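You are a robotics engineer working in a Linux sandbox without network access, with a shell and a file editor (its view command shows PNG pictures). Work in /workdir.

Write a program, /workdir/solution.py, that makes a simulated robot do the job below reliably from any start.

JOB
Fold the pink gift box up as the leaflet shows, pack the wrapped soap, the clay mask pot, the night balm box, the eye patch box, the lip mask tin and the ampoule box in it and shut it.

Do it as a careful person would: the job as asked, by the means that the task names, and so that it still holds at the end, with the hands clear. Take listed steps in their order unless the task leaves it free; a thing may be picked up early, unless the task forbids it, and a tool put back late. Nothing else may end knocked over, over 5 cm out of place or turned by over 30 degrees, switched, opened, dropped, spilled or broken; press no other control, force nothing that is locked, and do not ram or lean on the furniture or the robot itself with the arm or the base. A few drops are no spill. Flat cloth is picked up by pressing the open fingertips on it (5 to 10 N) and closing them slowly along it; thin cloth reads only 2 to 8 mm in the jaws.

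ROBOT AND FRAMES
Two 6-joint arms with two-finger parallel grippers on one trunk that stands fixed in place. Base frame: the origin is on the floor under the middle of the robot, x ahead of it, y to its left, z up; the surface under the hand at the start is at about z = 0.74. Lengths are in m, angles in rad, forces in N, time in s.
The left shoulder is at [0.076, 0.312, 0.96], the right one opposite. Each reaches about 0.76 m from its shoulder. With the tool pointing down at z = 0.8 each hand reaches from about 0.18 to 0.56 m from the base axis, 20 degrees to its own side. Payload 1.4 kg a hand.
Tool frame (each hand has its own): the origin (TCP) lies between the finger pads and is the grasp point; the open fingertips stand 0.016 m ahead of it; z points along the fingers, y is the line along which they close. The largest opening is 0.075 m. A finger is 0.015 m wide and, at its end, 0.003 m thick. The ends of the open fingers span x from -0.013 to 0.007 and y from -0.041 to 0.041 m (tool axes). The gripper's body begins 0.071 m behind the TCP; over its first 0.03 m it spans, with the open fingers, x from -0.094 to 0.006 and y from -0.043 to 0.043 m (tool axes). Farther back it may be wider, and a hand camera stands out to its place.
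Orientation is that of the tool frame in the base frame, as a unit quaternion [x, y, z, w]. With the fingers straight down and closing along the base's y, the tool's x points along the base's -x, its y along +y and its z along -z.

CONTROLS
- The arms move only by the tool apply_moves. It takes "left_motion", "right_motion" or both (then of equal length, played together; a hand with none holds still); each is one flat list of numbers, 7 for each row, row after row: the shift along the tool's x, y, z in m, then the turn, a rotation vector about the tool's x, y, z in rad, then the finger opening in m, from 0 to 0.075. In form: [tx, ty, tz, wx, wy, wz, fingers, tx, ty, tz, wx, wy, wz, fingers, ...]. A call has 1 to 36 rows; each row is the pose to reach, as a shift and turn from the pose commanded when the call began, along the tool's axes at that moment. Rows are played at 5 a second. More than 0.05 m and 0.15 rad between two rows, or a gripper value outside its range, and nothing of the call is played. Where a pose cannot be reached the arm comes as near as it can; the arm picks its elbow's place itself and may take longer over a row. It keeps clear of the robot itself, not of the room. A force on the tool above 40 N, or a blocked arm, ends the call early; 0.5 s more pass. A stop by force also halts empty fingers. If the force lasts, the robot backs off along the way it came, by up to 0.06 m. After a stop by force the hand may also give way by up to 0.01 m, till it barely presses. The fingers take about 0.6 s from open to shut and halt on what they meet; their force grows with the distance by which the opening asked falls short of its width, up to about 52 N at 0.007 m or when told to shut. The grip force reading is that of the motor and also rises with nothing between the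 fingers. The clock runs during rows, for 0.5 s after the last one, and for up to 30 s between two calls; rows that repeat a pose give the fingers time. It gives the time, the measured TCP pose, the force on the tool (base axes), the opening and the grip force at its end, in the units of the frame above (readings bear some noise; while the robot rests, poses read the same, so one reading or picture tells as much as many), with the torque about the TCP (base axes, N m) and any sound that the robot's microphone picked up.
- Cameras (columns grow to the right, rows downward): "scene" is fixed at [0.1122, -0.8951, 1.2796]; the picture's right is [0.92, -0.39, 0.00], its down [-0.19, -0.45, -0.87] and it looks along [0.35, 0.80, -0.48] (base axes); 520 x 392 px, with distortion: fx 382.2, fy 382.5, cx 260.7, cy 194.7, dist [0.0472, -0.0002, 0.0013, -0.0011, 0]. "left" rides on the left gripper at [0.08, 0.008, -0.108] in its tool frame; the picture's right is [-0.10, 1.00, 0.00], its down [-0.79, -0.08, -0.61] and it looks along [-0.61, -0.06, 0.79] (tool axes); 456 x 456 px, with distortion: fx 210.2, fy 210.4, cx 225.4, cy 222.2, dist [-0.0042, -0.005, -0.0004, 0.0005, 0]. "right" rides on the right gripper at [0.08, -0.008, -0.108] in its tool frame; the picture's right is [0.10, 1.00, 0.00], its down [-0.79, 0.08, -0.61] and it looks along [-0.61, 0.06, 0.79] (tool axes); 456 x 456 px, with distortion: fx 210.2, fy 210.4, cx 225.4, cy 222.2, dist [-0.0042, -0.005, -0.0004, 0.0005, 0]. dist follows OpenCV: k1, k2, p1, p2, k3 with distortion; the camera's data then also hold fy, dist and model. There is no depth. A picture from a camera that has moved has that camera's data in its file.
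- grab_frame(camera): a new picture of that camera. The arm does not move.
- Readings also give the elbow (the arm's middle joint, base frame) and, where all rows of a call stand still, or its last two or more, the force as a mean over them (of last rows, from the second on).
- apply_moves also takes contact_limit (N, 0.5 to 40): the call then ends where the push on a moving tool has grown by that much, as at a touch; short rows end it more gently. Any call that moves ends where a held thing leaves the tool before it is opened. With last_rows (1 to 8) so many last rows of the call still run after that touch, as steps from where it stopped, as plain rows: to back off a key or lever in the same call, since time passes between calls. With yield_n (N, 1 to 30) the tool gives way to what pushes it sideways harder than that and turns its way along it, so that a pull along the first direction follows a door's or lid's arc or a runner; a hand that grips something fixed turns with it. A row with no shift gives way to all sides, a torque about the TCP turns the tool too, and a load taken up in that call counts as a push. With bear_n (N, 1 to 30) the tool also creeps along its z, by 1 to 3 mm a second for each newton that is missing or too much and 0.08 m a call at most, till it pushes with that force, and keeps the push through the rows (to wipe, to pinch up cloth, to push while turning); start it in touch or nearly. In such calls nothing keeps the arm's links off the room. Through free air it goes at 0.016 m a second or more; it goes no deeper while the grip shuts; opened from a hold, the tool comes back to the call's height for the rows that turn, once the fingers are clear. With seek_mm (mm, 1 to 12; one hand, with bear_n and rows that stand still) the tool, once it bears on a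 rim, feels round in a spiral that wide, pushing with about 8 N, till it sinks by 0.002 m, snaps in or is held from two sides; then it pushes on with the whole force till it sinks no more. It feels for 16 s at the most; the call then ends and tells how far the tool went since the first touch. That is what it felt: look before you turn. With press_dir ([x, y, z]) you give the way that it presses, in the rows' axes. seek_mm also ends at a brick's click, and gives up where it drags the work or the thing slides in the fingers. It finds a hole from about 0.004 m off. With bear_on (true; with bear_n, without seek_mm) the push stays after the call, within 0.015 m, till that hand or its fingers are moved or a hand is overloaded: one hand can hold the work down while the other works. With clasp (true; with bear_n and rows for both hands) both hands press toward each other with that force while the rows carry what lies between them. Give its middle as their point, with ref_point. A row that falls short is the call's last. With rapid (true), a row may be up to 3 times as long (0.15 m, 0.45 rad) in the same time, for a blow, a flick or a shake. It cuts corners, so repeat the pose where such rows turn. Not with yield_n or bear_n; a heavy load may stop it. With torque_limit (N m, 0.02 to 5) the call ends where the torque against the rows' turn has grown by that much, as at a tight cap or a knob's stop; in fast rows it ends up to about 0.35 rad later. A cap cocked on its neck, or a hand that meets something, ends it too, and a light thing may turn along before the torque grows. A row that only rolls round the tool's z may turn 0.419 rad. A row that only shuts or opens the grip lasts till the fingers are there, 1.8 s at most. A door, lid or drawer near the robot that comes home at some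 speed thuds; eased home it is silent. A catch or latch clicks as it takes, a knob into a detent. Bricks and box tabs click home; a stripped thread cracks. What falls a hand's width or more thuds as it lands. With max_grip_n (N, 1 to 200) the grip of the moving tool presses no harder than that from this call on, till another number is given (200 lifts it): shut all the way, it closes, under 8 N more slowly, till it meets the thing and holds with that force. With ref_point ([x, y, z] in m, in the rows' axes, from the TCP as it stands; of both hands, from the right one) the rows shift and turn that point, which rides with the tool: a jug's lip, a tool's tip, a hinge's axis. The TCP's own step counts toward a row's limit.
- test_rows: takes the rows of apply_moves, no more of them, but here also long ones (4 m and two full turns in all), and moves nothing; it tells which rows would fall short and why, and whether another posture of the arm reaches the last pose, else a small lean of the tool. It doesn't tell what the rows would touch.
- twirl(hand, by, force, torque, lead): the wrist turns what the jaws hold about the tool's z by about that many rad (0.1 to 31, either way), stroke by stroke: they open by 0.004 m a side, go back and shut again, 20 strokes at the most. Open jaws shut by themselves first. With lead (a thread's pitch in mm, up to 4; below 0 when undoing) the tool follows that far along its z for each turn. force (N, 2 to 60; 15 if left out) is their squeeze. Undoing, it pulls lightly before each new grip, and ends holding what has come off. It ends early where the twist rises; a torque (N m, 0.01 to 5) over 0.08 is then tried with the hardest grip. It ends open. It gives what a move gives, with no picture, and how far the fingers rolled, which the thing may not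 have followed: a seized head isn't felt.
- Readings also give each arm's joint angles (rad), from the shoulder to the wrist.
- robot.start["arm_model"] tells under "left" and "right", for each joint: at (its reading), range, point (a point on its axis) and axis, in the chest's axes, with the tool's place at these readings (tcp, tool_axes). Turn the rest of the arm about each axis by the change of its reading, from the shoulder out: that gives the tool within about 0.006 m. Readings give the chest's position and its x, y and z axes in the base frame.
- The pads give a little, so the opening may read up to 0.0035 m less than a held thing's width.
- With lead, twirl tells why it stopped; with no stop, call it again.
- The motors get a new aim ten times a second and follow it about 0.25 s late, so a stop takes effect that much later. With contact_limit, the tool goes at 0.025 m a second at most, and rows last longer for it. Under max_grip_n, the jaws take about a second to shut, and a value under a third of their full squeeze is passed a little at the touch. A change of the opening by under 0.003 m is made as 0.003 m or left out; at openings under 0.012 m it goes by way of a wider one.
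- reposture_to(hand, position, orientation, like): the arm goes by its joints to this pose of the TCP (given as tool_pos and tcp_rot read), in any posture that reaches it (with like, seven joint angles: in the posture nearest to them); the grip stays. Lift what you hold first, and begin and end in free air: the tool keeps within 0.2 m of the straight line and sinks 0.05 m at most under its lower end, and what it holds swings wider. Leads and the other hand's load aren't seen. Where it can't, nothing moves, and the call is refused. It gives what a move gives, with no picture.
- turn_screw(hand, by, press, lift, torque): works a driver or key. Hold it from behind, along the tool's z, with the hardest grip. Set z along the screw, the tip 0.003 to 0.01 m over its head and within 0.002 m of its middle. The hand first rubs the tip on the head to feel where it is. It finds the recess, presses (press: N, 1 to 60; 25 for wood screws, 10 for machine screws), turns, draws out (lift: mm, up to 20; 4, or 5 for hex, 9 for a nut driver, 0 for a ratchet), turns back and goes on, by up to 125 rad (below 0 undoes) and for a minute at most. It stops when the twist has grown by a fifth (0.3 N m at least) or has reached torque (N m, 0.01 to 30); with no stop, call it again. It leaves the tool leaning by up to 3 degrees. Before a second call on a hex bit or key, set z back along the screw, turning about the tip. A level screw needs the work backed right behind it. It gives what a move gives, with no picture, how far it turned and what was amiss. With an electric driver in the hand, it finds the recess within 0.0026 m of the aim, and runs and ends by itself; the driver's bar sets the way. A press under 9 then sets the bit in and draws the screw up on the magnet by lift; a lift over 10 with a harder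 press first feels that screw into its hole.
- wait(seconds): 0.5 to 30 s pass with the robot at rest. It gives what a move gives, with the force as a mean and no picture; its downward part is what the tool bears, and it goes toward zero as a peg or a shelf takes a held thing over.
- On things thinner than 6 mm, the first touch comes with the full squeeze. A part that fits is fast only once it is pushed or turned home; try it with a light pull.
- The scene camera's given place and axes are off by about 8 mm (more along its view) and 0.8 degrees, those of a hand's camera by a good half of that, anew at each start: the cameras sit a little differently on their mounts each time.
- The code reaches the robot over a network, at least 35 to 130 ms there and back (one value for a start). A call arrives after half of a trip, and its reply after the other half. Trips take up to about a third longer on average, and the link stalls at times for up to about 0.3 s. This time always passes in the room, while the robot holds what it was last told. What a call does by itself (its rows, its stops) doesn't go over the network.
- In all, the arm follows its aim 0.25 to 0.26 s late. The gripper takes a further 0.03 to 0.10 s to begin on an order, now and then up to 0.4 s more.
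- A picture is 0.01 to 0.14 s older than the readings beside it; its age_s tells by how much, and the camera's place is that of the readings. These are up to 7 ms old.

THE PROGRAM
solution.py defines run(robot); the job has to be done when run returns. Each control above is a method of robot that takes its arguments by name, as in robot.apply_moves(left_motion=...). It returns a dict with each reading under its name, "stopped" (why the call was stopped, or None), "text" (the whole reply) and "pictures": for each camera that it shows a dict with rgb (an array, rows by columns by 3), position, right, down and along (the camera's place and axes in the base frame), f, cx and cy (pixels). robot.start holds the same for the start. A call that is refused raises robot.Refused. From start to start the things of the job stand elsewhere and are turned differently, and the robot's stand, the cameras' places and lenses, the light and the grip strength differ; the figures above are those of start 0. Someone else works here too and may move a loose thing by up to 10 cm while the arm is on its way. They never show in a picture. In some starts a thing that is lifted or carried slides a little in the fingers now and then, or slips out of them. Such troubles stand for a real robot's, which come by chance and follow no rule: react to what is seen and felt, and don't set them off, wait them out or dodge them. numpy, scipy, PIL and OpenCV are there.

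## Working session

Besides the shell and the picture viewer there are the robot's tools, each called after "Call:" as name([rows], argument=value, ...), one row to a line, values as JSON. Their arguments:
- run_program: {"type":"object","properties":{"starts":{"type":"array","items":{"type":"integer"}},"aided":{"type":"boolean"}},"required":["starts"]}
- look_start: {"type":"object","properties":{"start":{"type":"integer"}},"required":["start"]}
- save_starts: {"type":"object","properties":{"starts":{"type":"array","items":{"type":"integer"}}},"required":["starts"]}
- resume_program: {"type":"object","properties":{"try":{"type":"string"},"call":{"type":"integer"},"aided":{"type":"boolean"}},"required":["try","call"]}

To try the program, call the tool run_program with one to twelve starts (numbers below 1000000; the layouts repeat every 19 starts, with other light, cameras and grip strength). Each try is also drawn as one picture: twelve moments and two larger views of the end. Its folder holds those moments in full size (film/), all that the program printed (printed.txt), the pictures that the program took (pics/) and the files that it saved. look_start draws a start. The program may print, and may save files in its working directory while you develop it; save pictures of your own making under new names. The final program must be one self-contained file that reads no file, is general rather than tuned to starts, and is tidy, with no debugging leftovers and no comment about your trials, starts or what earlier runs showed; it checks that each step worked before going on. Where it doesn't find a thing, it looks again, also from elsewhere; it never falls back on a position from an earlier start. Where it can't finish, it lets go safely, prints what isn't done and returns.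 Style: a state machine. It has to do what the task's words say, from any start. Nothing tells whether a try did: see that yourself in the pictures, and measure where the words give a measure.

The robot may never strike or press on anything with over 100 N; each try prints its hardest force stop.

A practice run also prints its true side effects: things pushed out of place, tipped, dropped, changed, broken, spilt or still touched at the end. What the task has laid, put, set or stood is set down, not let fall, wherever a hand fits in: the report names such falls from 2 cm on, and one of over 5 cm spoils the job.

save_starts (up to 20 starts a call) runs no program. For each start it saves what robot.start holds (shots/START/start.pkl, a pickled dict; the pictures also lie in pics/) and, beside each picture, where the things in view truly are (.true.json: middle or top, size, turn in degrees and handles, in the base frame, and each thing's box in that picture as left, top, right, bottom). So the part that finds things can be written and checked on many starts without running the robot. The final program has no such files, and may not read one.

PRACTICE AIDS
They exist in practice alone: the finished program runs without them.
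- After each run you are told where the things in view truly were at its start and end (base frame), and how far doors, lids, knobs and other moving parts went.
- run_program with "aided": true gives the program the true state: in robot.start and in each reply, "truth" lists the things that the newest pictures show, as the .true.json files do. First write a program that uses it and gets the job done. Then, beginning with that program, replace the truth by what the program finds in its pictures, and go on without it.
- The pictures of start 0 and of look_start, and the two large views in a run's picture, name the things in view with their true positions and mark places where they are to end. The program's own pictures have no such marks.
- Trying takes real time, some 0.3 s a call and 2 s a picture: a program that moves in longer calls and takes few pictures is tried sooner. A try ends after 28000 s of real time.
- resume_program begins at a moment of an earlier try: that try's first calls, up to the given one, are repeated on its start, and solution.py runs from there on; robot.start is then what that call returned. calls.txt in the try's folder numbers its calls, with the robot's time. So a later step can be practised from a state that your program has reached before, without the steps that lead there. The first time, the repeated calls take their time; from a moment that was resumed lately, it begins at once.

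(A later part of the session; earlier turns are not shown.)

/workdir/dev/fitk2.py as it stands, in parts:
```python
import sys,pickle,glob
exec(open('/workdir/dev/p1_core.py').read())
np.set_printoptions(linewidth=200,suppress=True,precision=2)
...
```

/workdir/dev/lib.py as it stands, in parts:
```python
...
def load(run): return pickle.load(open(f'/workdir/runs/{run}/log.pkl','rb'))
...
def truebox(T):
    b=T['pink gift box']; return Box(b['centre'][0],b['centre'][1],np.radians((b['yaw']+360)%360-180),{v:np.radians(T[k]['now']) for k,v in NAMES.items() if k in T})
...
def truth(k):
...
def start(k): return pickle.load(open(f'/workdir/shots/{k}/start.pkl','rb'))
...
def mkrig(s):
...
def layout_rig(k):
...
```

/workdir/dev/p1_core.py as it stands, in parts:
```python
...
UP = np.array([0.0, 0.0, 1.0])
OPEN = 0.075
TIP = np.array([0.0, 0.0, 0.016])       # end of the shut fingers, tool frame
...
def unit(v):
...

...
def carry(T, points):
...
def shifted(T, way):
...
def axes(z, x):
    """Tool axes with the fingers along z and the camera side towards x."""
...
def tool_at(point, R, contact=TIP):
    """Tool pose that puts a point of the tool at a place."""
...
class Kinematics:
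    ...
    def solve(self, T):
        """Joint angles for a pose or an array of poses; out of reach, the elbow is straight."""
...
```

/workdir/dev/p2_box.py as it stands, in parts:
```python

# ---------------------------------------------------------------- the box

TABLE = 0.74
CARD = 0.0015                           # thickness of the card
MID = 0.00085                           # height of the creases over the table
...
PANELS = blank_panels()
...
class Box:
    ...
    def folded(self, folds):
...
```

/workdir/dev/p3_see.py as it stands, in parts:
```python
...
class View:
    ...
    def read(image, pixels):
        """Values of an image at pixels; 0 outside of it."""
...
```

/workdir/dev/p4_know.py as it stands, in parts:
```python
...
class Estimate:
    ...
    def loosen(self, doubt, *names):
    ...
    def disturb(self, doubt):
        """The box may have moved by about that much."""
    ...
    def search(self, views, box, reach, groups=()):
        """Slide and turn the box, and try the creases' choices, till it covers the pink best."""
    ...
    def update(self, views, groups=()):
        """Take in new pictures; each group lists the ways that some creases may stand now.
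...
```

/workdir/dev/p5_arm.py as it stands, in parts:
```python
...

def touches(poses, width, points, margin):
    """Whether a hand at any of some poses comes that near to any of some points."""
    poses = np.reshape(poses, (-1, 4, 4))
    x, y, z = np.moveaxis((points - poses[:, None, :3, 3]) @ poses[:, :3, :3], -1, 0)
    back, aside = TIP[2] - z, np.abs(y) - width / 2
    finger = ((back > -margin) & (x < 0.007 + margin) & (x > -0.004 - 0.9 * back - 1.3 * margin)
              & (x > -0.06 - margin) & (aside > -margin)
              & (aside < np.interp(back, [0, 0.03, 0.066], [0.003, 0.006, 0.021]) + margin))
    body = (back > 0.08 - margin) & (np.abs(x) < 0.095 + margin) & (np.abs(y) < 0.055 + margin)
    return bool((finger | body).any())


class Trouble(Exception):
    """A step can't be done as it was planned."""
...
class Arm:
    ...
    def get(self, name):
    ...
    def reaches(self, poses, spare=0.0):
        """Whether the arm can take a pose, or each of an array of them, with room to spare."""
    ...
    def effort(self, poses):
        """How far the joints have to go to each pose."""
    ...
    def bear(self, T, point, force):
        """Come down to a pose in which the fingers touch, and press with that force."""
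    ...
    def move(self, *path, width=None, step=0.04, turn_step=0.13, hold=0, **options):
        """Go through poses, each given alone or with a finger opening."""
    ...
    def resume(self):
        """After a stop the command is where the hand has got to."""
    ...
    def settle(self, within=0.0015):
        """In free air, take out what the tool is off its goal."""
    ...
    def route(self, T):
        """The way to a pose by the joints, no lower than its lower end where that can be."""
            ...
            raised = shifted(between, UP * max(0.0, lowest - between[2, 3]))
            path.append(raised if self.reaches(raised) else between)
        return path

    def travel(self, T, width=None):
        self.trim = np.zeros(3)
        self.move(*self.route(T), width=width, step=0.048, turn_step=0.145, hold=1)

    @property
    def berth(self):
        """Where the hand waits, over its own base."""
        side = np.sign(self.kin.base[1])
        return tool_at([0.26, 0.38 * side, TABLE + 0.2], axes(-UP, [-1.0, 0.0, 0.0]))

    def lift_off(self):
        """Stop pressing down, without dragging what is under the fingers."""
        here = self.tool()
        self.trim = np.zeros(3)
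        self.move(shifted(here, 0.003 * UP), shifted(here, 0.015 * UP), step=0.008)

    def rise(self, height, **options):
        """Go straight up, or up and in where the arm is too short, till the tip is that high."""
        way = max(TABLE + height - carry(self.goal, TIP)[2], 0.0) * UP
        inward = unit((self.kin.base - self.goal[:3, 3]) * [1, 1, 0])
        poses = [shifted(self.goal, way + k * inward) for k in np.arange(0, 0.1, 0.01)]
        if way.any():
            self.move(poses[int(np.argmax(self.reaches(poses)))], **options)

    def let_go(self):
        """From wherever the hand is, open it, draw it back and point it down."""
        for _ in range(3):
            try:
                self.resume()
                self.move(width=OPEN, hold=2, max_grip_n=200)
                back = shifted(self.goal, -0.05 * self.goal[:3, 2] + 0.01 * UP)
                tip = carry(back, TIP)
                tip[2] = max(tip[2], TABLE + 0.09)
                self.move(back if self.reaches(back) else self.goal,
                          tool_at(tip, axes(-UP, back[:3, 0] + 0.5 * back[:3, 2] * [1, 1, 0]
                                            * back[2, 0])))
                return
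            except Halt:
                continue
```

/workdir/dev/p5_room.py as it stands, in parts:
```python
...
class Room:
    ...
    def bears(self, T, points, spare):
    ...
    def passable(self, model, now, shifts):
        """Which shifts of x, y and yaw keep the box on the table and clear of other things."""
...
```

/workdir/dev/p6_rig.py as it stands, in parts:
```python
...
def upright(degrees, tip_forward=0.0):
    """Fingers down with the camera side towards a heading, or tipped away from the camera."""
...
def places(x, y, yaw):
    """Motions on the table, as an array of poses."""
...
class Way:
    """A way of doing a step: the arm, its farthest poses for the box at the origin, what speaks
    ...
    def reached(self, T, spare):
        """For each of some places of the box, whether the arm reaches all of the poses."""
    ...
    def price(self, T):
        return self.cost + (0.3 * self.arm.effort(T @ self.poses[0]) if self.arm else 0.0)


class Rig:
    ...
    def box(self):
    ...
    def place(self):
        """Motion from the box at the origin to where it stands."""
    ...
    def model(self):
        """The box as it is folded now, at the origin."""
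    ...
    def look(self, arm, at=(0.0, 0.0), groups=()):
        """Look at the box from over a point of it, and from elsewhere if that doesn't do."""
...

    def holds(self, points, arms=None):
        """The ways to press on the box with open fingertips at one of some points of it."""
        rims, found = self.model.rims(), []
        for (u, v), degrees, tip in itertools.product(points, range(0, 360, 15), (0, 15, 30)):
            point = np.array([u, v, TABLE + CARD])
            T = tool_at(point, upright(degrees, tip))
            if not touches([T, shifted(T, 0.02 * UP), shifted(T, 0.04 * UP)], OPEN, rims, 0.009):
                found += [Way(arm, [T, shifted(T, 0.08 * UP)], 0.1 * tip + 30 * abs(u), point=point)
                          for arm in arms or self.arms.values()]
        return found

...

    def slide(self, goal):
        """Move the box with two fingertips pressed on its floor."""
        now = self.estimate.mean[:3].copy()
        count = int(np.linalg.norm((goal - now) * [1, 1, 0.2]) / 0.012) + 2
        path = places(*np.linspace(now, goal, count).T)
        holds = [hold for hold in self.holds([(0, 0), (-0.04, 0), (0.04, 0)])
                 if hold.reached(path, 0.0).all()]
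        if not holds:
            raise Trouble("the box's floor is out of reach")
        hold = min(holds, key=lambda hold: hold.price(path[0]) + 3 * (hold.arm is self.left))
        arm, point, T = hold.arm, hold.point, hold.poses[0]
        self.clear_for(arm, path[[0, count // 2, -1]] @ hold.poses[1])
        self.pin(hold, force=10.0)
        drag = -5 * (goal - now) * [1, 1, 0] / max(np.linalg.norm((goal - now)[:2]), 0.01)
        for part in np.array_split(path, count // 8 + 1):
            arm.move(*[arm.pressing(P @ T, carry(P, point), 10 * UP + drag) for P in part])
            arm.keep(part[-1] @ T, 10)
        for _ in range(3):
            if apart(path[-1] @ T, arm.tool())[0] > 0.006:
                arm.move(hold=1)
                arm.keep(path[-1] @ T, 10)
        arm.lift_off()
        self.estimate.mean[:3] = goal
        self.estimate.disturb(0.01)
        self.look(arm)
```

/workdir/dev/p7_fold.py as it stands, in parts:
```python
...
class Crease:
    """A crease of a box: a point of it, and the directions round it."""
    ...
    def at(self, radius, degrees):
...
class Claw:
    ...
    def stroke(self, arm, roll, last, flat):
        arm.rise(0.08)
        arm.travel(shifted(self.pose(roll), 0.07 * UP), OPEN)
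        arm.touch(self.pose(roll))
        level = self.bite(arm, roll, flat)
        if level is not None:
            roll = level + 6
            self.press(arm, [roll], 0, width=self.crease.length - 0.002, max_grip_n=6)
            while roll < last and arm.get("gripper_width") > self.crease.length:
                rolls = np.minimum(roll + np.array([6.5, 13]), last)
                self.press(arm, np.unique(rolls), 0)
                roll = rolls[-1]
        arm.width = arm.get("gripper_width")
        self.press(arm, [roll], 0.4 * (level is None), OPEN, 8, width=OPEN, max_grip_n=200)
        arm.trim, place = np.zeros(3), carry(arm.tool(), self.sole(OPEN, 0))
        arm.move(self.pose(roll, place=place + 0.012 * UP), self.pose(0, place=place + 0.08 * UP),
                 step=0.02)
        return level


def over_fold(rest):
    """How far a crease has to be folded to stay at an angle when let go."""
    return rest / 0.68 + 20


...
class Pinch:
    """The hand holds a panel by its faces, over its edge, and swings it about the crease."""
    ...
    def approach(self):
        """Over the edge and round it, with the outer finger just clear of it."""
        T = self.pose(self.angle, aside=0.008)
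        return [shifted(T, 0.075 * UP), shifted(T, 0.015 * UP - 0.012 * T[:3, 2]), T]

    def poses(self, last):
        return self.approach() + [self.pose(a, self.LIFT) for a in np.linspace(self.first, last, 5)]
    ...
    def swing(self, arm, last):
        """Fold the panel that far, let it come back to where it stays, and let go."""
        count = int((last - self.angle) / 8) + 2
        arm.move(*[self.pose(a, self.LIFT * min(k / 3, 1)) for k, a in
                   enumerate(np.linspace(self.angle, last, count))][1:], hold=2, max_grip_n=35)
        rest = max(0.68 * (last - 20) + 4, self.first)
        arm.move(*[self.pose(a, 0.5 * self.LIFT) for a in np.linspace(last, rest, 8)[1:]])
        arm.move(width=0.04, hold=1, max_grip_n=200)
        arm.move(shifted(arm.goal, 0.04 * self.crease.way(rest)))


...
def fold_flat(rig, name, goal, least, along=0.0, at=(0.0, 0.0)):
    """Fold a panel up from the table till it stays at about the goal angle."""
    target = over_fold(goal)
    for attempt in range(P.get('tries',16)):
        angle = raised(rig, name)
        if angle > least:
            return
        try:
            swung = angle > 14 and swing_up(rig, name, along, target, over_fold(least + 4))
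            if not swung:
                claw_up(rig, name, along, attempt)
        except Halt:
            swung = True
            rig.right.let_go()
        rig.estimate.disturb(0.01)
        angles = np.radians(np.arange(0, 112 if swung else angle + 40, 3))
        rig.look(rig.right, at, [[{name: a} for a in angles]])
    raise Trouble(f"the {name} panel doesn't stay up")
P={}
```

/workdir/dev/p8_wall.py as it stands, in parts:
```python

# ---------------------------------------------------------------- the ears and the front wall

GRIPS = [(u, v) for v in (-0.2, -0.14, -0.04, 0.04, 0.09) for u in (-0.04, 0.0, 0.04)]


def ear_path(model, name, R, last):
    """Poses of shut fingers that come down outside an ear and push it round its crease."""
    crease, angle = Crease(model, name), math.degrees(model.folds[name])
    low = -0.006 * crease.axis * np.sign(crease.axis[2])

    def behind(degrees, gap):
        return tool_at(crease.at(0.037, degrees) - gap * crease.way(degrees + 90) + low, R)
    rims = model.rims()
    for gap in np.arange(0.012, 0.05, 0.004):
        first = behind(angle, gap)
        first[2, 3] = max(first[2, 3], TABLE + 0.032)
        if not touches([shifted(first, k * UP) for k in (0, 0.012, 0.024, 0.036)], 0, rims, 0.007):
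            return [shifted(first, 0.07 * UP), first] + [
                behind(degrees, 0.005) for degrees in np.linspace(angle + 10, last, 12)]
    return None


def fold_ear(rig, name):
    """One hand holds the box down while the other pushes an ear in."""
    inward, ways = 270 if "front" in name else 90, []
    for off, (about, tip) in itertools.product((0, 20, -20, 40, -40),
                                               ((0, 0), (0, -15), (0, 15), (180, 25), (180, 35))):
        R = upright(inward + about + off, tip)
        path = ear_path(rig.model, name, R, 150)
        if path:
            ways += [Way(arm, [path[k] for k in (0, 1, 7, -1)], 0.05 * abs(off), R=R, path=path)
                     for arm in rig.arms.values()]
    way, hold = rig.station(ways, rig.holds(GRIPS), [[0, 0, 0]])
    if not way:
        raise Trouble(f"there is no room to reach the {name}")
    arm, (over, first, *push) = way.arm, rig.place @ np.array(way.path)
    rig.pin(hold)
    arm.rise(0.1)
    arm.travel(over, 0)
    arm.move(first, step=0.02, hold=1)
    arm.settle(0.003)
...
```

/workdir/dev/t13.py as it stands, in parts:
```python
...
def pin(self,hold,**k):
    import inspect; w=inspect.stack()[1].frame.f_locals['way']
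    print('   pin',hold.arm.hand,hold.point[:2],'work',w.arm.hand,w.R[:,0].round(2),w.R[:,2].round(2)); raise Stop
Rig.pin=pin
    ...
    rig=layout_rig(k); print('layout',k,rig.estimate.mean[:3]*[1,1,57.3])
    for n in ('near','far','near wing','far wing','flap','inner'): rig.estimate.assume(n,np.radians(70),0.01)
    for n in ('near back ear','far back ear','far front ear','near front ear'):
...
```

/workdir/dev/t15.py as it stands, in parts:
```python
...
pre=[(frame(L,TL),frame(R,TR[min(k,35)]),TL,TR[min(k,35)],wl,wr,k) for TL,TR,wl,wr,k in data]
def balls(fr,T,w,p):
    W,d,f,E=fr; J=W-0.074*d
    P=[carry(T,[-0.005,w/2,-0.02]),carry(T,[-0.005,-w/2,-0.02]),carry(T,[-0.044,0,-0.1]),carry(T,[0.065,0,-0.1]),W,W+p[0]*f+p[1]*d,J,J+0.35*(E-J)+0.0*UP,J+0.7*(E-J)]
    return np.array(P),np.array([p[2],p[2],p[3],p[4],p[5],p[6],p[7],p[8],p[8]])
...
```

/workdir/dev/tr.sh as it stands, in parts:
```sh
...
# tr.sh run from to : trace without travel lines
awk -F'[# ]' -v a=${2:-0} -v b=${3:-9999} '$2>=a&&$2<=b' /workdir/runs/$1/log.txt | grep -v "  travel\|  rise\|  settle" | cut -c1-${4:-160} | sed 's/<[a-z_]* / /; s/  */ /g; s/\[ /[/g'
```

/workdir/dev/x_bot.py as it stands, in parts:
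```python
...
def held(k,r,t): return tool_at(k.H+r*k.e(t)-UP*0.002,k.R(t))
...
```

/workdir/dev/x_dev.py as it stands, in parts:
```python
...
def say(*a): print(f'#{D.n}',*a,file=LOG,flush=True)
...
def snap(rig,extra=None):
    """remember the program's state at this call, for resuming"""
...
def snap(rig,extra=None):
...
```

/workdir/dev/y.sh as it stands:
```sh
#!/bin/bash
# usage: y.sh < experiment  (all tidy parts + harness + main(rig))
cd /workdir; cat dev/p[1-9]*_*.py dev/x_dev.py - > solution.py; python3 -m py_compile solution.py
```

```bash
cd /workdir; python3 - <<'E'
p='/workdir/dev/p1_core.py'; s=open(p).read()
s=s.replace('''

# ---------------------------------------------------------------- the box
''','''
    def balls(self, T):
        """Middles of the balls that cover the hand and the forearm, for an array of poses."""
        T = np.asarray(T)
        heading, shoulder, elbow, wrist = np.moveaxis(
            ((self.solve(T) - self.SQUARE) * self.sense)[..., :4], -1, 0)
        upper, fore, last = self.links
        first = self.shoulder + upper * np.exp(1j * shoulder)
        link, down = fore * np.exp(1j * (shoulder + elbow)), np.exp(1j * (shoulder + elbow + wrist))
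        flat = np.stack([0.3 * link, 0.65 * link, link, link + last * down,
                         link + (last - 0.009 + 0.077j) * down], -1) + first[..., None]
        arm = self.base + np.stack([flat.imag * np.cos(heading)[..., None],
                                    flat.imag * np.sin(heading)[..., None], flat.real], -1)
        hand = np.array([[-0.005, 0.03, -0.015, 1], [-0.005, -0.03, -0.015, 1],
                         [-0.044, 0, -0.1, 1], [0.065, 0, -0.1, 1]]) @ T[..., :3, :].swapaxes(-1, -2)
        return np.concatenate([arm, hand], -2)


# ---------------------------------------------------------------- the box
''') if 'def balls' not in s else s
open(p,'w').write(s)
p='/workdir/dev/p5_arm.py'; s=open(p).read()
a=s.index('BALLS = '); b=s.index('def touches')
s=s[:a]+'''RADII = np.array([0.054, 0.054, 0.056, 0.035, 0.035, 0.022, 0.022, 0.04, 0.044])    # of its balls


def arms_apart(first, second):
    """The least gap between one arm's balls at some poses and the other's at some others.
    Axes before those of the poses are kept."""
    between = np.linalg.norm(first[..., :, None, :, None, :] - second[..., None, :, None, :, :],
                             axis=-1)
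    return (between - RADII - RADII[:, None]).min((-4, -3, -2, -1))


'''+s[b:]
a=s.index('    def let_go(')
s=s[:a]+'''    @property
    def other(self):
        return self.rig.right if self is self.rig.left else self.rig.left

    def gap(self, poses):
        """How near the arm comes to the other one at some poses."""
        return arms_apart(self.kin.balls(poses), self.other.kin.balls([self.other.goal]))

    def back_out(self):
        """From wherever the hand is, open it a little and draw it back and up."""
        self.resume()
        self.move(width=min(self.get("gripper_width") + 0.02, OPEN), hold=2, max_grip_n=200)
        inward = unit((self.kin.base - self.goal[:3, 3]) * [1, 1, 0])
        for way in (0.03 * UP - 0.02 * self.goal[:3, 2], 0.05 * UP):
            poses = [shifted(self.goal, way + k * inward) for k in (0.0, 0.015, 0.04, -0.03)]
            fit = [self.reaches(T) and self.gap([T]) > min(self.gap([self.goal]), 0.01)
                   for T in poses]
            if any(fit) and carry(self.goal, TIP)[2] < TABLE + 0.12:
                self.move(poses[int(np.argmax(fit))])
'''
open(p,'w').write(s)
p='/workdir/dev/p6_rig.py'; s=open(p).read()
a=s.index('    def holds('); b=s.index('    def slide(')
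s=s[:a]+'''    def holds(self, points, width=0.0):
        """The ways to press on the box with the fingertips at one of some points of it."""
        rims, found = self.model.rims(), []
        for (u, v), degrees, tip in itertools.product(points, range(0, 360, 20), (0, 18, 35)):
            point = np.array([u, v, TABLE + CARD])
            T = tool_at(point, upright(degrees, tip))
            if not touches([T, shifted(T, 0.02 * UP), shifted(T, 0.04 * UP)], width, rims, 0.009):
                found += [Way(arm, [T, shifted(T, 0.08 * UP)], 0.03 * tip + 10 * abs(u),
                              point=point, width=width) for arm in self.arms.values()]
        return found

    def pair(self, ways, holds, T, spare):
        """The best way of doing a step and of holding the box meanwhile, for a place of it."""
        best, found = np.inf, None
        for way in ways:
            rest = [hold for hold in holds if hold.arm is not way.arm]
            if rest:
                gaps = arms_apart(way.arm.kin.balls(T @ way.poses), rest[0].arm.kin.balls(
                    T @ np.array([hold.poses for hold in rest])))
                cost = np.where(gaps > 0.012 + spare, 200 * np.maximum(0.05 - gaps, 0)
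                                + [hold.cost for hold in rest], np.inf) + way.price(T)
                if cost.min() < best:
                    best, found = cost.min(), (way, rest[int(np.argmin(cost))])
        return found

    def choose(self, ways, holds, footing, T, spare):
        """The first of some places of the box at which a step can be done, and how."""
        first = np.array([way.reached(T, spare) for way in ways]) & self.room.bears(T, footing, spare)
        for k in np.flatnonzero(first.any(0))[:40]:
            able = list(itertools.compress(ways, first[:, k]))
            if holds is None:
                return k, (min(able, key=lambda way: way.price(T[k])), None)
            near = np.zeros(len(holds), bool)
            for arm in {way.arm.other for way in able}:
                own = np.array([hold.arm is arm for hold in holds])
                near[own] = arm.reaches(T[k] @ np.array([hold.poses for hold in holds])[own],
                                        spare).all(1)
            found = self.pair(able, list(itertools.compress(holds, near)), T[k], spare)
            if found:
                return k, found
        return None, None

    def station(self, ways, holds=None, footing=()):
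        """See to it that the box stands where one of some ways of doing a step is in reach,
        together with one of some ways of holding it, and with the points of footing over the
        table. It gives the best way and hold, or None for both if there is no such place."""
        shifts = np.array(np.meshgrid(np.arange(-0.21, 0.22, 0.015), np.arange(-0.3, 0.31, 0.03),
                                      np.radians(np.arange(-64, 65, 8)))).reshape(3, -1).T
        shifts = shifts[np.argsort(np.linalg.norm(shifts * [1, 1, 0.2], axis=1))]
        for _ in range(4 if ways else 0):
            for spare in (0.008, 0.0):
                found = self.choose(ways, holds, footing, self.place[None], spare)[1]
                if found:
                    return found
            now = self.estimate.mean[:3]
            goals = now + shifts[self.room.passable(self.model, now, shifts)]
            batches = itertools.product((0.018, 0.01), np.array_split(goals, len(goals) // 100 + 1))
            for spare, batch in batches:
                k, found = self.choose(ways, holds, footing, places(*batch.T), spare)
                if found:
                    self.slide(batch[k])
                    break
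            else:
                break
        return None, None

    def clear_for(self, arm, poses):
        """Take the other hand out of the way of one that is to go to some poses."""
        if arm.gap(arm.route(poses[0]) + list(poses)) < 0.03:
            arm.other.rise(0.1)
            if arm.other.gap(arm.other.route(arm.other.berth)) < 0:
                arm.travel(arm.berth)
            arm.other.travel(arm.other.berth)

    def reach(self, arm, T, width=OPEN):
        """Bring a hand to a pose over the box."""
        arm.rise(0.1)
        self.clear_for(arm, [T])
        arm.travel(T, width)

    def join(self, arm, T, width):
        """Bring a hand to a pose over the box while the other one holds the box."""
        arm.rise(0.1)
        if arm.gap(arm.route(T)) < 0.01:
            arm.travel(arm.berth, width)
        arm.travel(T, width)

    def pin(self, hold, force=12.0):
        """Press the box on the table."""
        arm, (T, over) = hold.arm, self.place @ hold.poses
        self.reach(arm, over, hold.width)
        arm.bear(T, carry(self.place, hold.point), force)

    def unpin(self, hold):
        hold.arm.lift_off()
        hold.arm.move(shifted(hold.arm.goal, 0.065 * UP))

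    def let_go(self):
        """After a mishap, bring both hands back to where they wait."""
        for _ in range(3):
            try:
                for arm in self.arms.values():
                    arm.back_out()
                for arm in sorted(self.arms.values(), key=lambda arm: -arm.gap(arm.route(arm.berth))):
                    arm.travel(arm.berth, OPEN)
                return
            except Halt:
                continue

'''+s[b:]
s=s.replace("self.holds([(0, 0), (-0.04, 0), (0.04, 0)])","self.holds([(0, 0), (-0.04, 0), (0.04, 0)], OPEN)")
s=s.replace("self.pin(hold, force=10.0)","self.pin(hold, 10.0)")
s=s.replace("(0.3 * self.arm.effort(T @ self.poses[0]) if self.arm else 0.0)","0.3 * self.arm.effort(T @ self.poses[0])")
open(p,'w').write(s)
p='/workdir/dev/p7_fold.py'; s=open(p).read()
s=s.replace("rig.right.let_go()","rig.let_go()")
open(p,'w').write(s)
open('/workdir/dev/p8_wall.py','w').write('''

# ---------------------------------------------------------------- the ears and the front wall

GRIPS = [(u, v) for v in (-0.2, -0.04, 0.04, 0.1) for u in (-0.06, 0.0, 0.06)]


class Fork:
    """The fingers straddle an ear from above, and the wrist rolls it round its crease."""

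    def __init__(self, box, name, side, lean):
        wall = name.split()[0]
        self.first = math.degrees(box.folds[name])
        self.loose = Crease(box, name)
        self.held = Crease(box.folded({wall: math.radians(90 - lean)}), name)
        self.side = side                # 1 with the camera towards the ear's tip

    def pose(self, degrees, crease=None):
        crease = crease or self.held
        down = -self.held.axis * np.sign(self.held.axis[2])
        return tool_at(crease.at(0.035 + 0.008 * self.side, degrees),
                       axes(down, self.side * self.held.way(degrees)))

    def approach(self):
        T = self.pose(self.first, self.loose)
        return [shifted(T, 0.07 * UP), T]

    def poses(self, last):
        return self.approach() + [self.pose(a) for a in np.linspace(self.first, last, 4)[1:]] + [
            shifted(self.pose(85), 0.07 * UP)]


def fold_ear(rig, name):
    """One hand holds the box down while the other folds an ear in."""
    last = 148
    kinds = list(itertools.product((1, -1), (12, 7)))
    way, hold = rig.station([Way(arm, Fork(rig.model, name, *kind).poses(last), -0.2 * kind[1],
                                 kind=kind) for kind in kinds for arm in rig.arms.values()],
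                            rig.holds(GRIPS), [[0, 0, 0]])
    if not way:
        raise Trouble(f"there is no room to reach the {name}")
    arm, fork = way.arm, Fork(rig.box, name, *way.kind)
    over, down = fork.approach()
    rig.pin(hold)
    rig.join(arm, over, 0.04)
    arm.move(down, step=0.02, hold=1)
    arm.settle(0.003)
    arm.move((fork.pose(fork.first), 0.012), step=0.004)
    arm.move(*[fork.pose(a) for a in np.linspace(fork.first, last, 18)], width=0.004, hold=6)
    arm.move(*[fork.pose(a) for a in np.linspace(last, 85, 8)[1:]])
    arm.move(width=0.025)
    arm.move(shifted(arm.goal, 0.07 * UP))
    rig.unpin(hold)
    rig.estimate.disturb(0.005)
    side = name.split()[0]
    rig.estimate.loosen(0.1, side)
    rig.look(arm, (0.04 * PANELS[side].out[0], 0.06 * PANELS[name].out[1]),
             [[{name: a} for a in np.radians(np.arange(0, 120, 4))]])
''')
E
sed -i 's/w.R\[:,0\].round(2),w.R\[:,2\].round(2)/w.kind/' dev/t13.py; python3 dev/t13.py 0 8 3
```

```text
layout 0 [ 0.423 -0.202  4.   ]
  near back earTraceback (most recent call last):
  File "/workdir/dev/t13.py", line 14, in <module>
    try: fold_ear(rig,n)
         ~~~~~~~~^^^^^^^
  File "/workdir/dev/p8_wall.py", line 37, in fold_ear
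    way, hold = rig.station([Way(arm, Fork(rig.model, name, *kind).poses(last), -0.2 * kind[1],
                ~~~~~~~~~~~^^^^^^^^^^^^^^^^^^^^^^^^^^^^^^^^^^^^^^^^^^^^^^^^^^^^^^^^^^^^^^^^^^^^
                                 kind=kind) for kind in kinds for arm in rig.arms.values()],
                                 ^^^^^^^^^^^^^^^^^^^^^^^^^^^^^^^^^^^^^^^^^^^^^^^^^^^^^^^^^^^
                            rig.holds(GRIPS), [[0, 0, 0]])
                            ^^^^^^^^^^^^^^^^^^^^^^^^^^^^^^
  File "/workdir/dev/p6_rig.py", line 156, in station
    found = self.choose(ways, holds, footing, self.place[None], spare)[1]
            ~~~~~~~~~~~^^^^^^^^^^^^^^^^^^^^^^^^^^^^^^^^^^^^^^^^^^^^^^^
  File "/workdir/dev/p6_rig.py", line 142, in choose
    found = self.pair(able, list(itertools.compress(holds, near)), T[k], spare)
  File "/workdir/dev/p6_rig.py", line 122, in pair
    gaps = arms_apart(way.arm.kin.balls(T @ way.poses), rest[0].arm.kin.balls(
                      ^^^^^^^^^^^^^^^^^
AttributeError: 'Kinematics' object has no attribute 'balls'
```

```bash
cd /workdir; cat >> dev/p1_core.py <<'E'

    def balls(self, T):
        """Middles of the balls that cover the hand and the forearm, for an array of poses."""
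        T = np.asarray(T)
        heading, shoulder, elbow, wrist = np.moveaxis(
            ((self.solve(T) - self.SQUARE) * self.sense)[..., :4], -1, 0)
        upper, fore, last = self.links
        first = self.shoulder + upper * np.exp(1j * shoulder)
        link, down = fore * np.exp(1j * (shoulder + elbow)), np.exp(1j * (shoulder + elbow + wrist))
        flat = np.stack([0.3 * link, 0.65 * link, link, link + last * down,
                         link + (last - 0.009 + 0.077j) * down], -1) + first[..., None]
        arm = self.base + np.stack([flat.imag * np.cos(heading)[..., None],
                                    flat.imag * np.sin(heading)[..., None], flat.real], -1)
        hand = np.array([[-0.005, 0.03, -0.015, 1], [-0.005, -0.03, -0.015, 1],
                         [-0.044, 0, -0.1, 1], [0.065, 0, -0.1, 1]]) @ T[..., :3, :].swapaxes(-1, -2)
        return np.concatenate([arm, hand], -2)
E
python3 - <<'E'
exec(open('/workdir/dev/lib.py').read())
data=pickle.load(open('/workdir/v/avoid.pkl','rb')); rig=mkrig(start(0)); L,R=rig.left,rig.right
g=np.array([arms_apart(L.kin.balls([TL]),R.kin.balls([TR[k]])) for TL,TR,wl,wr,k in data if k<36])*1000+6
print(np.percentile(g,[0,10,25,50,75,90,98,100]).round())
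E
python3 dev/t13.py 0 8 3
```

```text
[-63. -40. -21. -13.  -8.  -4.  -1.   2.]
layout 0 [ 0.423 -0.202  4.   ]
  near back ear
   pin left [0.  0.1] work right (-1, 12)
   t 0.1
  far back ear
   slide [-15.     -0.     -8.001] -> [ 0.408 -0.202 -4.   ]
   pin left [-0.06  0.1 ] work right (1, 7)
   t 0.2
  far front ear
   there is no room to reach the far front ear
   t 0.6
  near front ear
   slide [ -0.     30.    -24.002] -> [  0.408  -0.172 -28.002]
   pin right [ 0.  -0.2] work left (-1, 12)
   t 0.3
layout 8 [  0.49   -0.119 -23.002]
  near back ear
   slide [-60.     30.     24.002] -> [ 0.43  -0.089  1.   ]
   pin left [0.06 0.1 ] work right (-1, 12)
   t 0.3
  far back ear
   slide [ -0.    -30.    -16.001] -> [  0.43   -0.119 -15.001]
   pin left [-0.06  0.1 ] work right (1, 7)
   t 0.1
  far front ear
   slide [-30.    120.     32.002] -> [ 0.4    0.001 17.001]
   pin right [ 0.  -0.2] work left (1, 7)
   t 0.1
  near front ear
   slide [ 45.    -30.    -32.002] -> [  0.445  -0.029 -15.001]
   pin right [ 0.  -0.2] work left (-1, 12)
   t 0.5
layout 3 [ 0.382 -0.294 20.001]
  near back ear
   slide [-30.     60.     16.001] -> [ 0.352 -0.234 36.003]
   pin left [0.06 0.1 ] work right (-1, 12)
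   t 0.2
  far back ear
   slide [ -0.     -0.    -24.002] -> [ 0.352 -0.234 12.001]
   pin left [-0.06  0.1 ] work right (1, 12)
   t 0.1
  far front ear
   there is no room to reach the far front ear
   t 0.4
  near front ear
   there is no room to reach the near front ear
   t 0.4
```

```bash
cd /workdir; python3 - <<'E'
p='/workdir/dev/p6_rig.py'; s=open(p).read()
a=s.index('    def holds('); b=s.index('    def pair(')
s=s[:a]+'''    def holds(self, spots=SPOTS, width=0.0):
        """The ways to press on the box with the fingertips, where it lies on the table."""
        model, found = self.model, []
        rims, frames = model.rims(), model.frames()
        for (name, v), u in itertools.product(spots, (0.0, -0.06 + width / 3, 0.06 - width / 3)):
            if carry(frames[name], [u, v, 0.0])[2] > TABLE + 0.006:
                continue
            point = np.array([u, v, TABLE + CARD])
            for degrees, tip in itertools.product(range(0, 360, 20), (0, 18, 36)):
                T = tool_at(point, upright(degrees, tip))
                if not touches([shifted(T, k * UP) for k in (0, 0.02, 0.04)], width, rims, 0.009):
                    found += [Way(arm, [T, shifted(T, 0.08 * UP)], 0.03 * tip + 10 * abs(u),
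                                  point=point, width=width) for arm in self.arms.values()]
        return found

'''+s[b:]
s=s.replace("self.holds([(0, 0), (-0.04, 0), (0.04, 0)], OPEN)",'self.holds([("floor", 0.0)], OPEN)')
s=s.replace('''GAZE = ''','''SPOTS = (("lid", -0.2), ("floor", -0.04), ("floor", 0.04), ("front", 0.1), ("inner", 0.165))
GAZE = ''')
open(p,'w').write(s)
p='/workdir/dev/p8_wall.py'; s=open(p).read()
s=s.replace("rig.holds(GRIPS)","rig.holds()").replace('''GRIPS = [(u, v) for v in (-0.2, -0.04, 0.04, 0.1) for u in (-0.06, 0.0, 0.06)]


''','')
open(p,'w').write(s)
E
sed -i "s/for n in ('near','far','near wing','far wing','flap','inner')/for n in ('near','far')/" dev/t13.py; python3 dev/t13.py 0 8 3 18 | grep -v "   t 0"; python3 - <<'E'
exec(open('/workdir/dev/lib.py').read())
for k in range(19):
    T=truth(k); b=truebox(T); print(k,np.round([b.x,b.y,np.degrees(b.yaw)],2),'tin',np.round(T['lip mask tin']['centre'][:2],2),'balm',np.round(T['night balm box']['centre'][:2],2))
E
```

```text
layout 0 [ 0.423 -0.202  4.   ]
  near back ear
   pin left [0.    0.165] work right (-1, 12)
  far back ear
   slide [-30.  -0.   0.] -> [ 0.393 -0.202  4.   ]
   pin left [0.    0.165] work right (1, 7)
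  far front ear
   pin left [-0.06   0.165] work right (1, 7)
  near front ear
   pin left [0.06  0.165] work right (-1, 12)
layout 8 [  0.49   -0.119 -23.002]
  near back ear
   slide [-0.    -0.    16.001] -> [ 0.49  -0.119 -7.001]
   pin left [0.    0.165] work right (-1, 12)
  far back ear
   slide [-60.     -0.     -8.001] -> [  0.43   -0.119 -15.001]
   pin left [0.    0.165] work right (1, 7)
  far front ear
   slide [ -30.    -150.      16.001] -> [ 0.4   -0.269  1.   ]
   pin left [-0.06   0.165] work right (1, 7)
  near front ear
   pin left [0.06  0.165] work right (-1, 12)
layout 3 [ 0.382 -0.294 20.001]
  near back ear
   pin left [0.    0.165] work right (-1, 12)
  far back ear
   pin left [-0.06   0.165] work right (1, 7)
  far front ear
   pin left [-0.06   0.165] work right (1, 12)
  near front ear
   slide [30.    30.    -8.001] -> [ 0.412 -0.264 12.001]
   pin left [0.06  0.165] work right (-1, 12)
layout 18 [ 0.317 -0.258  4.   ]
  near back ear
   slide [45.    -0.     8.001] -> [ 0.362 -0.258 12.001]
   pin left [0.    0.165] work right (-1, 12)
  far back ear
   pin left [-0.06   0.165] work right (1, 12)
  far front ear
   pin left [-0.06   0.165] work right (1, 12)
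  near front ear
   slide [30.    30.    -8.001] -> [ 0.392 -0.228  4.   ]
   pin left [0.06  0.165] work right (-1, 12)
0 [ 0.42 -0.2   4.  ] tin [0.43 0.1 ] balm [0.58 0.08]
1 [ 0.42 -0.14  0.  ] tin [0.48 0.12] balm [0.64 0.12]
2 [  0.38  -0.14 -29.  ] tin [0.44 0.17] balm [0.6  0.18]
3 [ 0.38 -0.29 20.  ] tin [0.38 0.02] balm [0.54 0.04]
4 [  0.37  -0.27 -15.  ] tin [0.44 0.04] balm [0.6  0.02]
5 [ 0.45 -0.2  -4.  ] tin [0.44 0.14] balm [0.6  0.17]
6 [ 0.36 -0.24  1.  ] tin [0.38 0.09] balm [0.55 0.1 ]
7 [ 0.46 -0.31  5.  ] tin [0.44 0.05] balm [0.6  0.05]
8 [  0.49  -0.12 -23.  ] tin [0.54 0.23] balm [0.7  0.23]
9 [ 0.41 -0.27 -7.  ] tin [0.43 0.05] balm [0.59 0.02]
10 [  0.43  -0.23 -14.  ] tin [0.48 0.07] balm [0.64 0.08]
11 [ 0.4  -0.22 13.  ] tin [0.43 0.07] balm [0.59 0.07]
12 [ 0.4  -0.14 -6.  ] tin [0.44 0.13] balm [0.6  0.13]
13 [  0.44  -0.24 -14.  ] tin [0.43 0.07] balm [0.59 0.08]
14 [ 0.4  -0.09  1.  ] tin [0.43 0.2 ] balm [0.59 0.18]
15 [ 0.5  -0.23 -4.  ] tin [0.53 0.1 ] balm [0.69 0.08]
16 [  0.39  -0.27 -21.  ] tin [0.43 0.02] balm [0.59 0.03]
17 [ 0.41 -0.18  0.  ] tin [0.45 0.13] balm [0.61 0.14]
18 [ 0.32 -0.26  4.  ] tin [0.38 0.05] balm [0.54 0.03]
```

```bash
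cd /workdir; cat > dev/t16.py <<'E'
exec(open('/workdir/dev/lib.py').read())
rig=layout_rig(0); arm=rig.right
X,Y,A=np.meshgrid(np.arange(0.28,0.56,0.01),np.arange(-0.5,-0.05,0.03),np.radians(np.arange(-60,61,15)),indexing='ij'); T=places(X.ravel(),Y.ravel(),A.ravel())
for name in ('near','far'):
  for last in (130,140,150):
    cr=Crease(rig.model,name); ok=np.zeros(len(T),bool)
    for pitch in (0,15,-15,28,-28):
        for side in (1,-1): ok|=Way(arm,Pinch(cr,20,side,pitch).poses(last)).reached(T,0.012)
    ok=ok.reshape(X.shape); print(name,last)
    for k in (1,2,3,4,5,6,7):
        row=''
        for j in range(0,X.shape[1],2):
            xs=X[:,j,k][ok[:,j,k]]; row+=f' {xs.min()*100:.0f}-{xs.max()*100:.0f}' if len(xs) else '   -  '
        print(f'  yaw {np.degrees(A[0,0,k]):4.0f}',row)
print(Y[0,::2,0])
E
python3 dev/t16.py
```

```text
near 130
  yaw  -45    -   48-49 36-50 36-54 36-56 36-56 36-56 38-56
  yaw  -30    -     -     -   39-44 39-51 39-53 39-53 39-53
  yaw  -15    -     -   38-38   -   40-40 41-47 41-48 41-49
  yaw    0  42-46   -     -     -     -     -     -   42-43
  yaw   15  41-49 41-48 40-49   -     -   38-38   -     -  
  yaw   30  39-53 39-53 39-53 39-50 39-50   -     -     -  
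  yaw   45  38-56 36-56 36-56 36-56 36-53 38-48 46-46   -  
near 140
  yaw  -45    -     -     -   40-48 38-52 38-54 38-54 38-54
  yaw  -30    -     -     -     -   40-40 40-47 40-50 40-50
  yaw  -15    -     -     -     -     -     -   42-42 42-44
  yaw    0    -     -     -     -     -     -     -     -  
  yaw   15  42-43   -     -     -     -     -     -     -  
  yaw   30  40-50 40-49 40-46   -     -     -     -     -  
  yaw   45  38-55 38-54 38-53 38-51 40-46   -     -     -  
near 150
  yaw  -45    -     -     -     -   41-45 40-50 40-52 40-52
  yaw  -30    -     -     -     -     -     -   41-44 41-46
  yaw  -15    -     -     -     -     -     -     -     -  
  yaw    0    -     -     -     -     -     -     -     -  
  yaw   15    -     -     -     -     -     -     -     -  
  yaw   30  41-46 41-43   -     -     -     -     -     -  
  yaw   45  40-52 40-51 40-49 43-43   -     -     -     -  
far 130
  yaw  -45    -   30-31 29-41 28-42 28-44 28-46 28-47 28-47
  yaw  -30    -     -   28-33 28-39 28-44 28-41 28-42 28-42
  yaw  -15  28-31 28-30 28-29 28-33 28-37 28-40 28-42 28-37
  yaw    0  28-36 28-35 31-34 28-31 28-32 29-34 29-36 28-37
  yaw   15  28-37 28-41 28-39 28-36 28-31 28-30 28-31 28-31
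  yaw   30  28-42 28-42 28-41 28-42 28-37 28-30   -     -  
  yaw   45  28-47 28-47 28-46 28-43 28-45 29-39   -     -  
far 140
  yaw  -45    -     -   38-41 28-42 28-44 28-46 28-47 28-47
  yaw  -30    -     -   33-33 28-39 28-44 28-41 28-42 28-42
  yaw  -15  30-31   -   29-29 33-33 28-37 28-40 28-42 28-37
  yaw    0  29-36 28-35 34-34 28-31 32-32 34-34 34-36 28-37
  yaw   15  28-37 28-41 31-39 28-36 28-31 30-30 31-31 30-31
  yaw   30  28-42 28-42 28-41 28-42 28-37 30-30   -     -  
  yaw   45  28-47 28-47 28-46 28-43 28-45 36-39   -     -  
far 150
  yaw  -45    -     -     -   37-38 35-44 29-46 29-47 29-47
  yaw  -30    -     -     -     -     -   34-41 29-42 29-42
  yaw  -15    -     -     -     -     -     -   32-35 30-37
  yaw    0  30-30   -     -     -     -     -     -   30-30
  yaw   15  30-37 34-35   -     -     -     -     -     -  
  yaw   30  29-42 29-42 36-38   -     -     -     -     -  
  yaw   45  29-47 29-47 31-46 36-43   -     -     -     -  
[-0.5  -0.44 -0.38 -0.32 -0.26 -0.2  -0.14 -0.08]
```

```bash
cd /workdir; python3 - <<'E'
p='/workdir/dev/p7_fold.py'; s=open(p).read()
s=s.replace('''        T = self.pose(self.angle, aside=0.008)
        return''','''        T = self.pose(self.angle, aside=0.008)
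        ends = carry(T, [[x, y, TIP[2]] for x in (-0.004, 0.007) for y in (-0.025, 0.025)])
        T = shifted(T, UP * max(TABLE + 0.003 - ends[:, 2].min(), 0.0))
        return''')
s=s.replace("return rest / 0.68 + 20","return rest / 0.53")
s=s.replace("rest = max(0.68 * (last - 20) + 4, self.first)","rest = max(0.53 * last + 3, self.first)")
s=s.replace('''        arm.rise(0.08)
        arm.travel(over, 0.044)''','''        arm.rig.reach(arm, over, 0.044)''')
s=s.replace('''        arm.rise(0.08)
        arm.travel(shifted(self.pose(roll), 0.07 * UP), OPEN)''','''        arm.rig.reach(arm, shifted(self.pose(roll), 0.07 * UP))''')
open(p,'w').write(s)
E
cat > dev/fl.sh <<'E'
#!/bin/bash
# fl.sh RUNDIR from to [keep-regex of truth fields]: compact trace
awk -F'[# ]' -v a=${2:-0} -v b=${3:-9999} '$2>=a&&$2<=b' /workdir/runs/$1/log.txt | grep -v "  travel\|  rise\|  settle" | sed 's/<[a-z_]* / /; s/  */ /g; s/\[ /[/g' | python3 -c "
import sys,re
last={}; lb=None
for l in sys.stdin:
    l=l.rstrip(); m=re.search(r' (\[[-\d ]+y-?\d+ t\d+\])(.*)',l)
    if m:
        d=dict(x.split('=') for x in m.group(2).split()); o=' '.join(k+'='+v for k,v in d.items() if last.get(k)!=v); last.update(d)
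        l=l[:m.start()]+(' '+m.group(1) if m.group(1)!=lb else '')+' '+o; lb=m.group(1)
    print(l.replace('tip ','')[:${4:-170}])
"
E
chmod +x dev/fl.sh
dev/y.sh <<'E'
RESUME=('032_start0',249)
def main(rig,extra):
    for n in ('near back ear','far back ear','far front ear','near front ear'):
        say('FOLD',n)
        try: fold_ear(rig,n)
        except Trouble as e:
            say('TROUBLE',e); rig.let_go(); rig.estimate.disturb(0.02); rig.look(rig.right,(0,0),[[{n: a} for a in np.radians(np.arange(0, 120, 4))]])
        snap(rig,n)
    P.update(tries=5)
    fold_flat(rig,'inner',62,52,0,(0,.1)); snap(rig,'inner')
E
```

```text
(no output)
```

Call:
resume_program(try="032_start0", call=249, aided=true)

```text
start 0: the program ran to its end; ended at 674 s after 186 calls; force stops 1, the hardest at 50 N; side effects: none; picture: runs/036_start0/film.png
truly, at the start (base frame, m): pink gift box middle [0.423, -0.202, 0.741], turned -176.0 degrees; wrapped soap middle [0.517, 0.177, 0.755], turned -103.0 degrees; pink gift box inside top [0.423, -0.203, 0.742], turned -176.0 degrees; clay mask pot middle [0.505, 0.088, 0.755], turned -86.0 degrees; night balm box middle [0.585, 0.077, 0.755], turned -104.0 degrees; eye patch box middle [0.438, 0.188, 0.754], turned -94.0 degrees; lip mask tin middle [0.426, 0.099, 0.753], turned -107.0 degrees; ampoule box middle [0.597, 0.166, 0.753], turned -95.0 degrees; pink gift box right front ear middle [0.294, -0.11, 0.741], turned to -0.0 degrees (shut 90.0, open 0.0); pink gift box inner wall middle [0.411, -0.045, 0.741], turned to -0.0 degrees (shut 90.0, open 0.0); pink gift box wall top middle [0.414, -0.073, 0.741], turned to -0.0 degrees (shut 90.0, open 0.0); pink gift box front wall middle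 [0.416, -0.101, 0.741], turned to -0.0 degrees (shut 90.0, open 0.0); pink gift box right side middle [0.301, -0.211, 0.741], turned to 0.0 degrees (shut 90.0, open 0.0); pink gift box right back ear middle [0.309, -0.31, 0.741], turned to 0.0 degrees (shut 90.0, open 0.0); pink gift box left front ear middle [0.537, -0.092, 0.741], turned to -0.0 degrees (shut 90.0, open 0.0); pink gift box back wall middle [0.43, -0.302, 0.741], turned to -0.0 degrees (shut 90.0, open 0.0)
truly, at the end (base frame, m): pink gift box middle [0.414, -0.255, 0.741], turned -176.0 degrees; wrapped soap middle [0.517, 0.177, 0.755], turned -103.0 degrees; pink gift box inside top [0.414, -0.256, 0.742], turned -176.0 degrees; clay mask pot middle [0.505, 0.088, 0.755], turned -86.0 degrees; night balm box middle [0.585, 0.077, 0.755], turned -104.0 degrees; eye patch box middle [0.438, 0.188, 0.754], turned -94.0 degrees; lip mask tin middle [0.426, 0.099, 0.753], turned -107.0 degrees; ampoule box middle [0.597, 0.166, 0.753], turned -95.0 degrees; pink gift box left front ear middle [0.488, -0.171, 0.777], turned to 79.6 degrees (shut 90.0, open 0.0); pink gift box inner wall middle [0.402, -0.109, 0.762], turned to 53.1 degrees (shut 90.0, open 0.0); pink gift box front wall middle [0.406, -0.155, 0.741], turned to 0.1 degrees (shut 90.0, open 0.0); pink gift box wall top middle [0.403, -0.126, 0.741], turned to 0.8 degrees (shut 90.0, open 0.0); pink gift box right front ear middle [0.329, -0.184, 0.776], turned to 78.7 degrees (shut 90.0, open 0.0); pink gift box left side middle [0.521, -0.247, 0.765], turned to 64.3 degrees (shut 90.0, open 0.0); pink gift box right side middle [0.308, -0.263, 0.765], turned to 67.9 degrees (shut 90.0, open 0.0); pink gift box left back ear middle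 [0.502, -0.325, 0.776], turned to 80.0 degrees (shut 90.0, open 0.0)
truly, parts that move: pink gift box right front ear turns from 90 (shut) to 0 (open) degrees: -0 at the start, -0.1 to 145.1 on the way, 78.7 at the end; pink gift box inner wall turns from 90 (shut) to 0 (open) degrees: -0 at the start, -0.2 to 104.9 on the way, 53.1 at the end; pink gift box wall top turns from 90 (shut) to 0 (open) degrees: -0 at the start, -0.5 to 11.9 on the way, 0.8 at the end; pink gift box front wall turns from 90 (shut) to 0 (open) degrees: -0 at the start, -1.8 to 1 on the way, 0.1 at the end; pink gift box right side turns from 90 (shut) to 0 (open) degrees: 0 at the start, 0 to 131.6 on the way, 67.9 at the end; pink gift box right back ear turns from 90 (shut) to 0 (open) degrees: 0 at the start, 0 to 146.2 on the way, 78.8 at the end; pink gift box left front ear turns from 90 (shut) to 0 (open) degrees: -0 at the start, -1.4 to 145.6 on the way, 79.6 at the end; pink gift box back wall turns from 90 (shut) to 0 (open) degrees: -0 at the start, -0.8 to 1.4 on the way, 0 at the end
```

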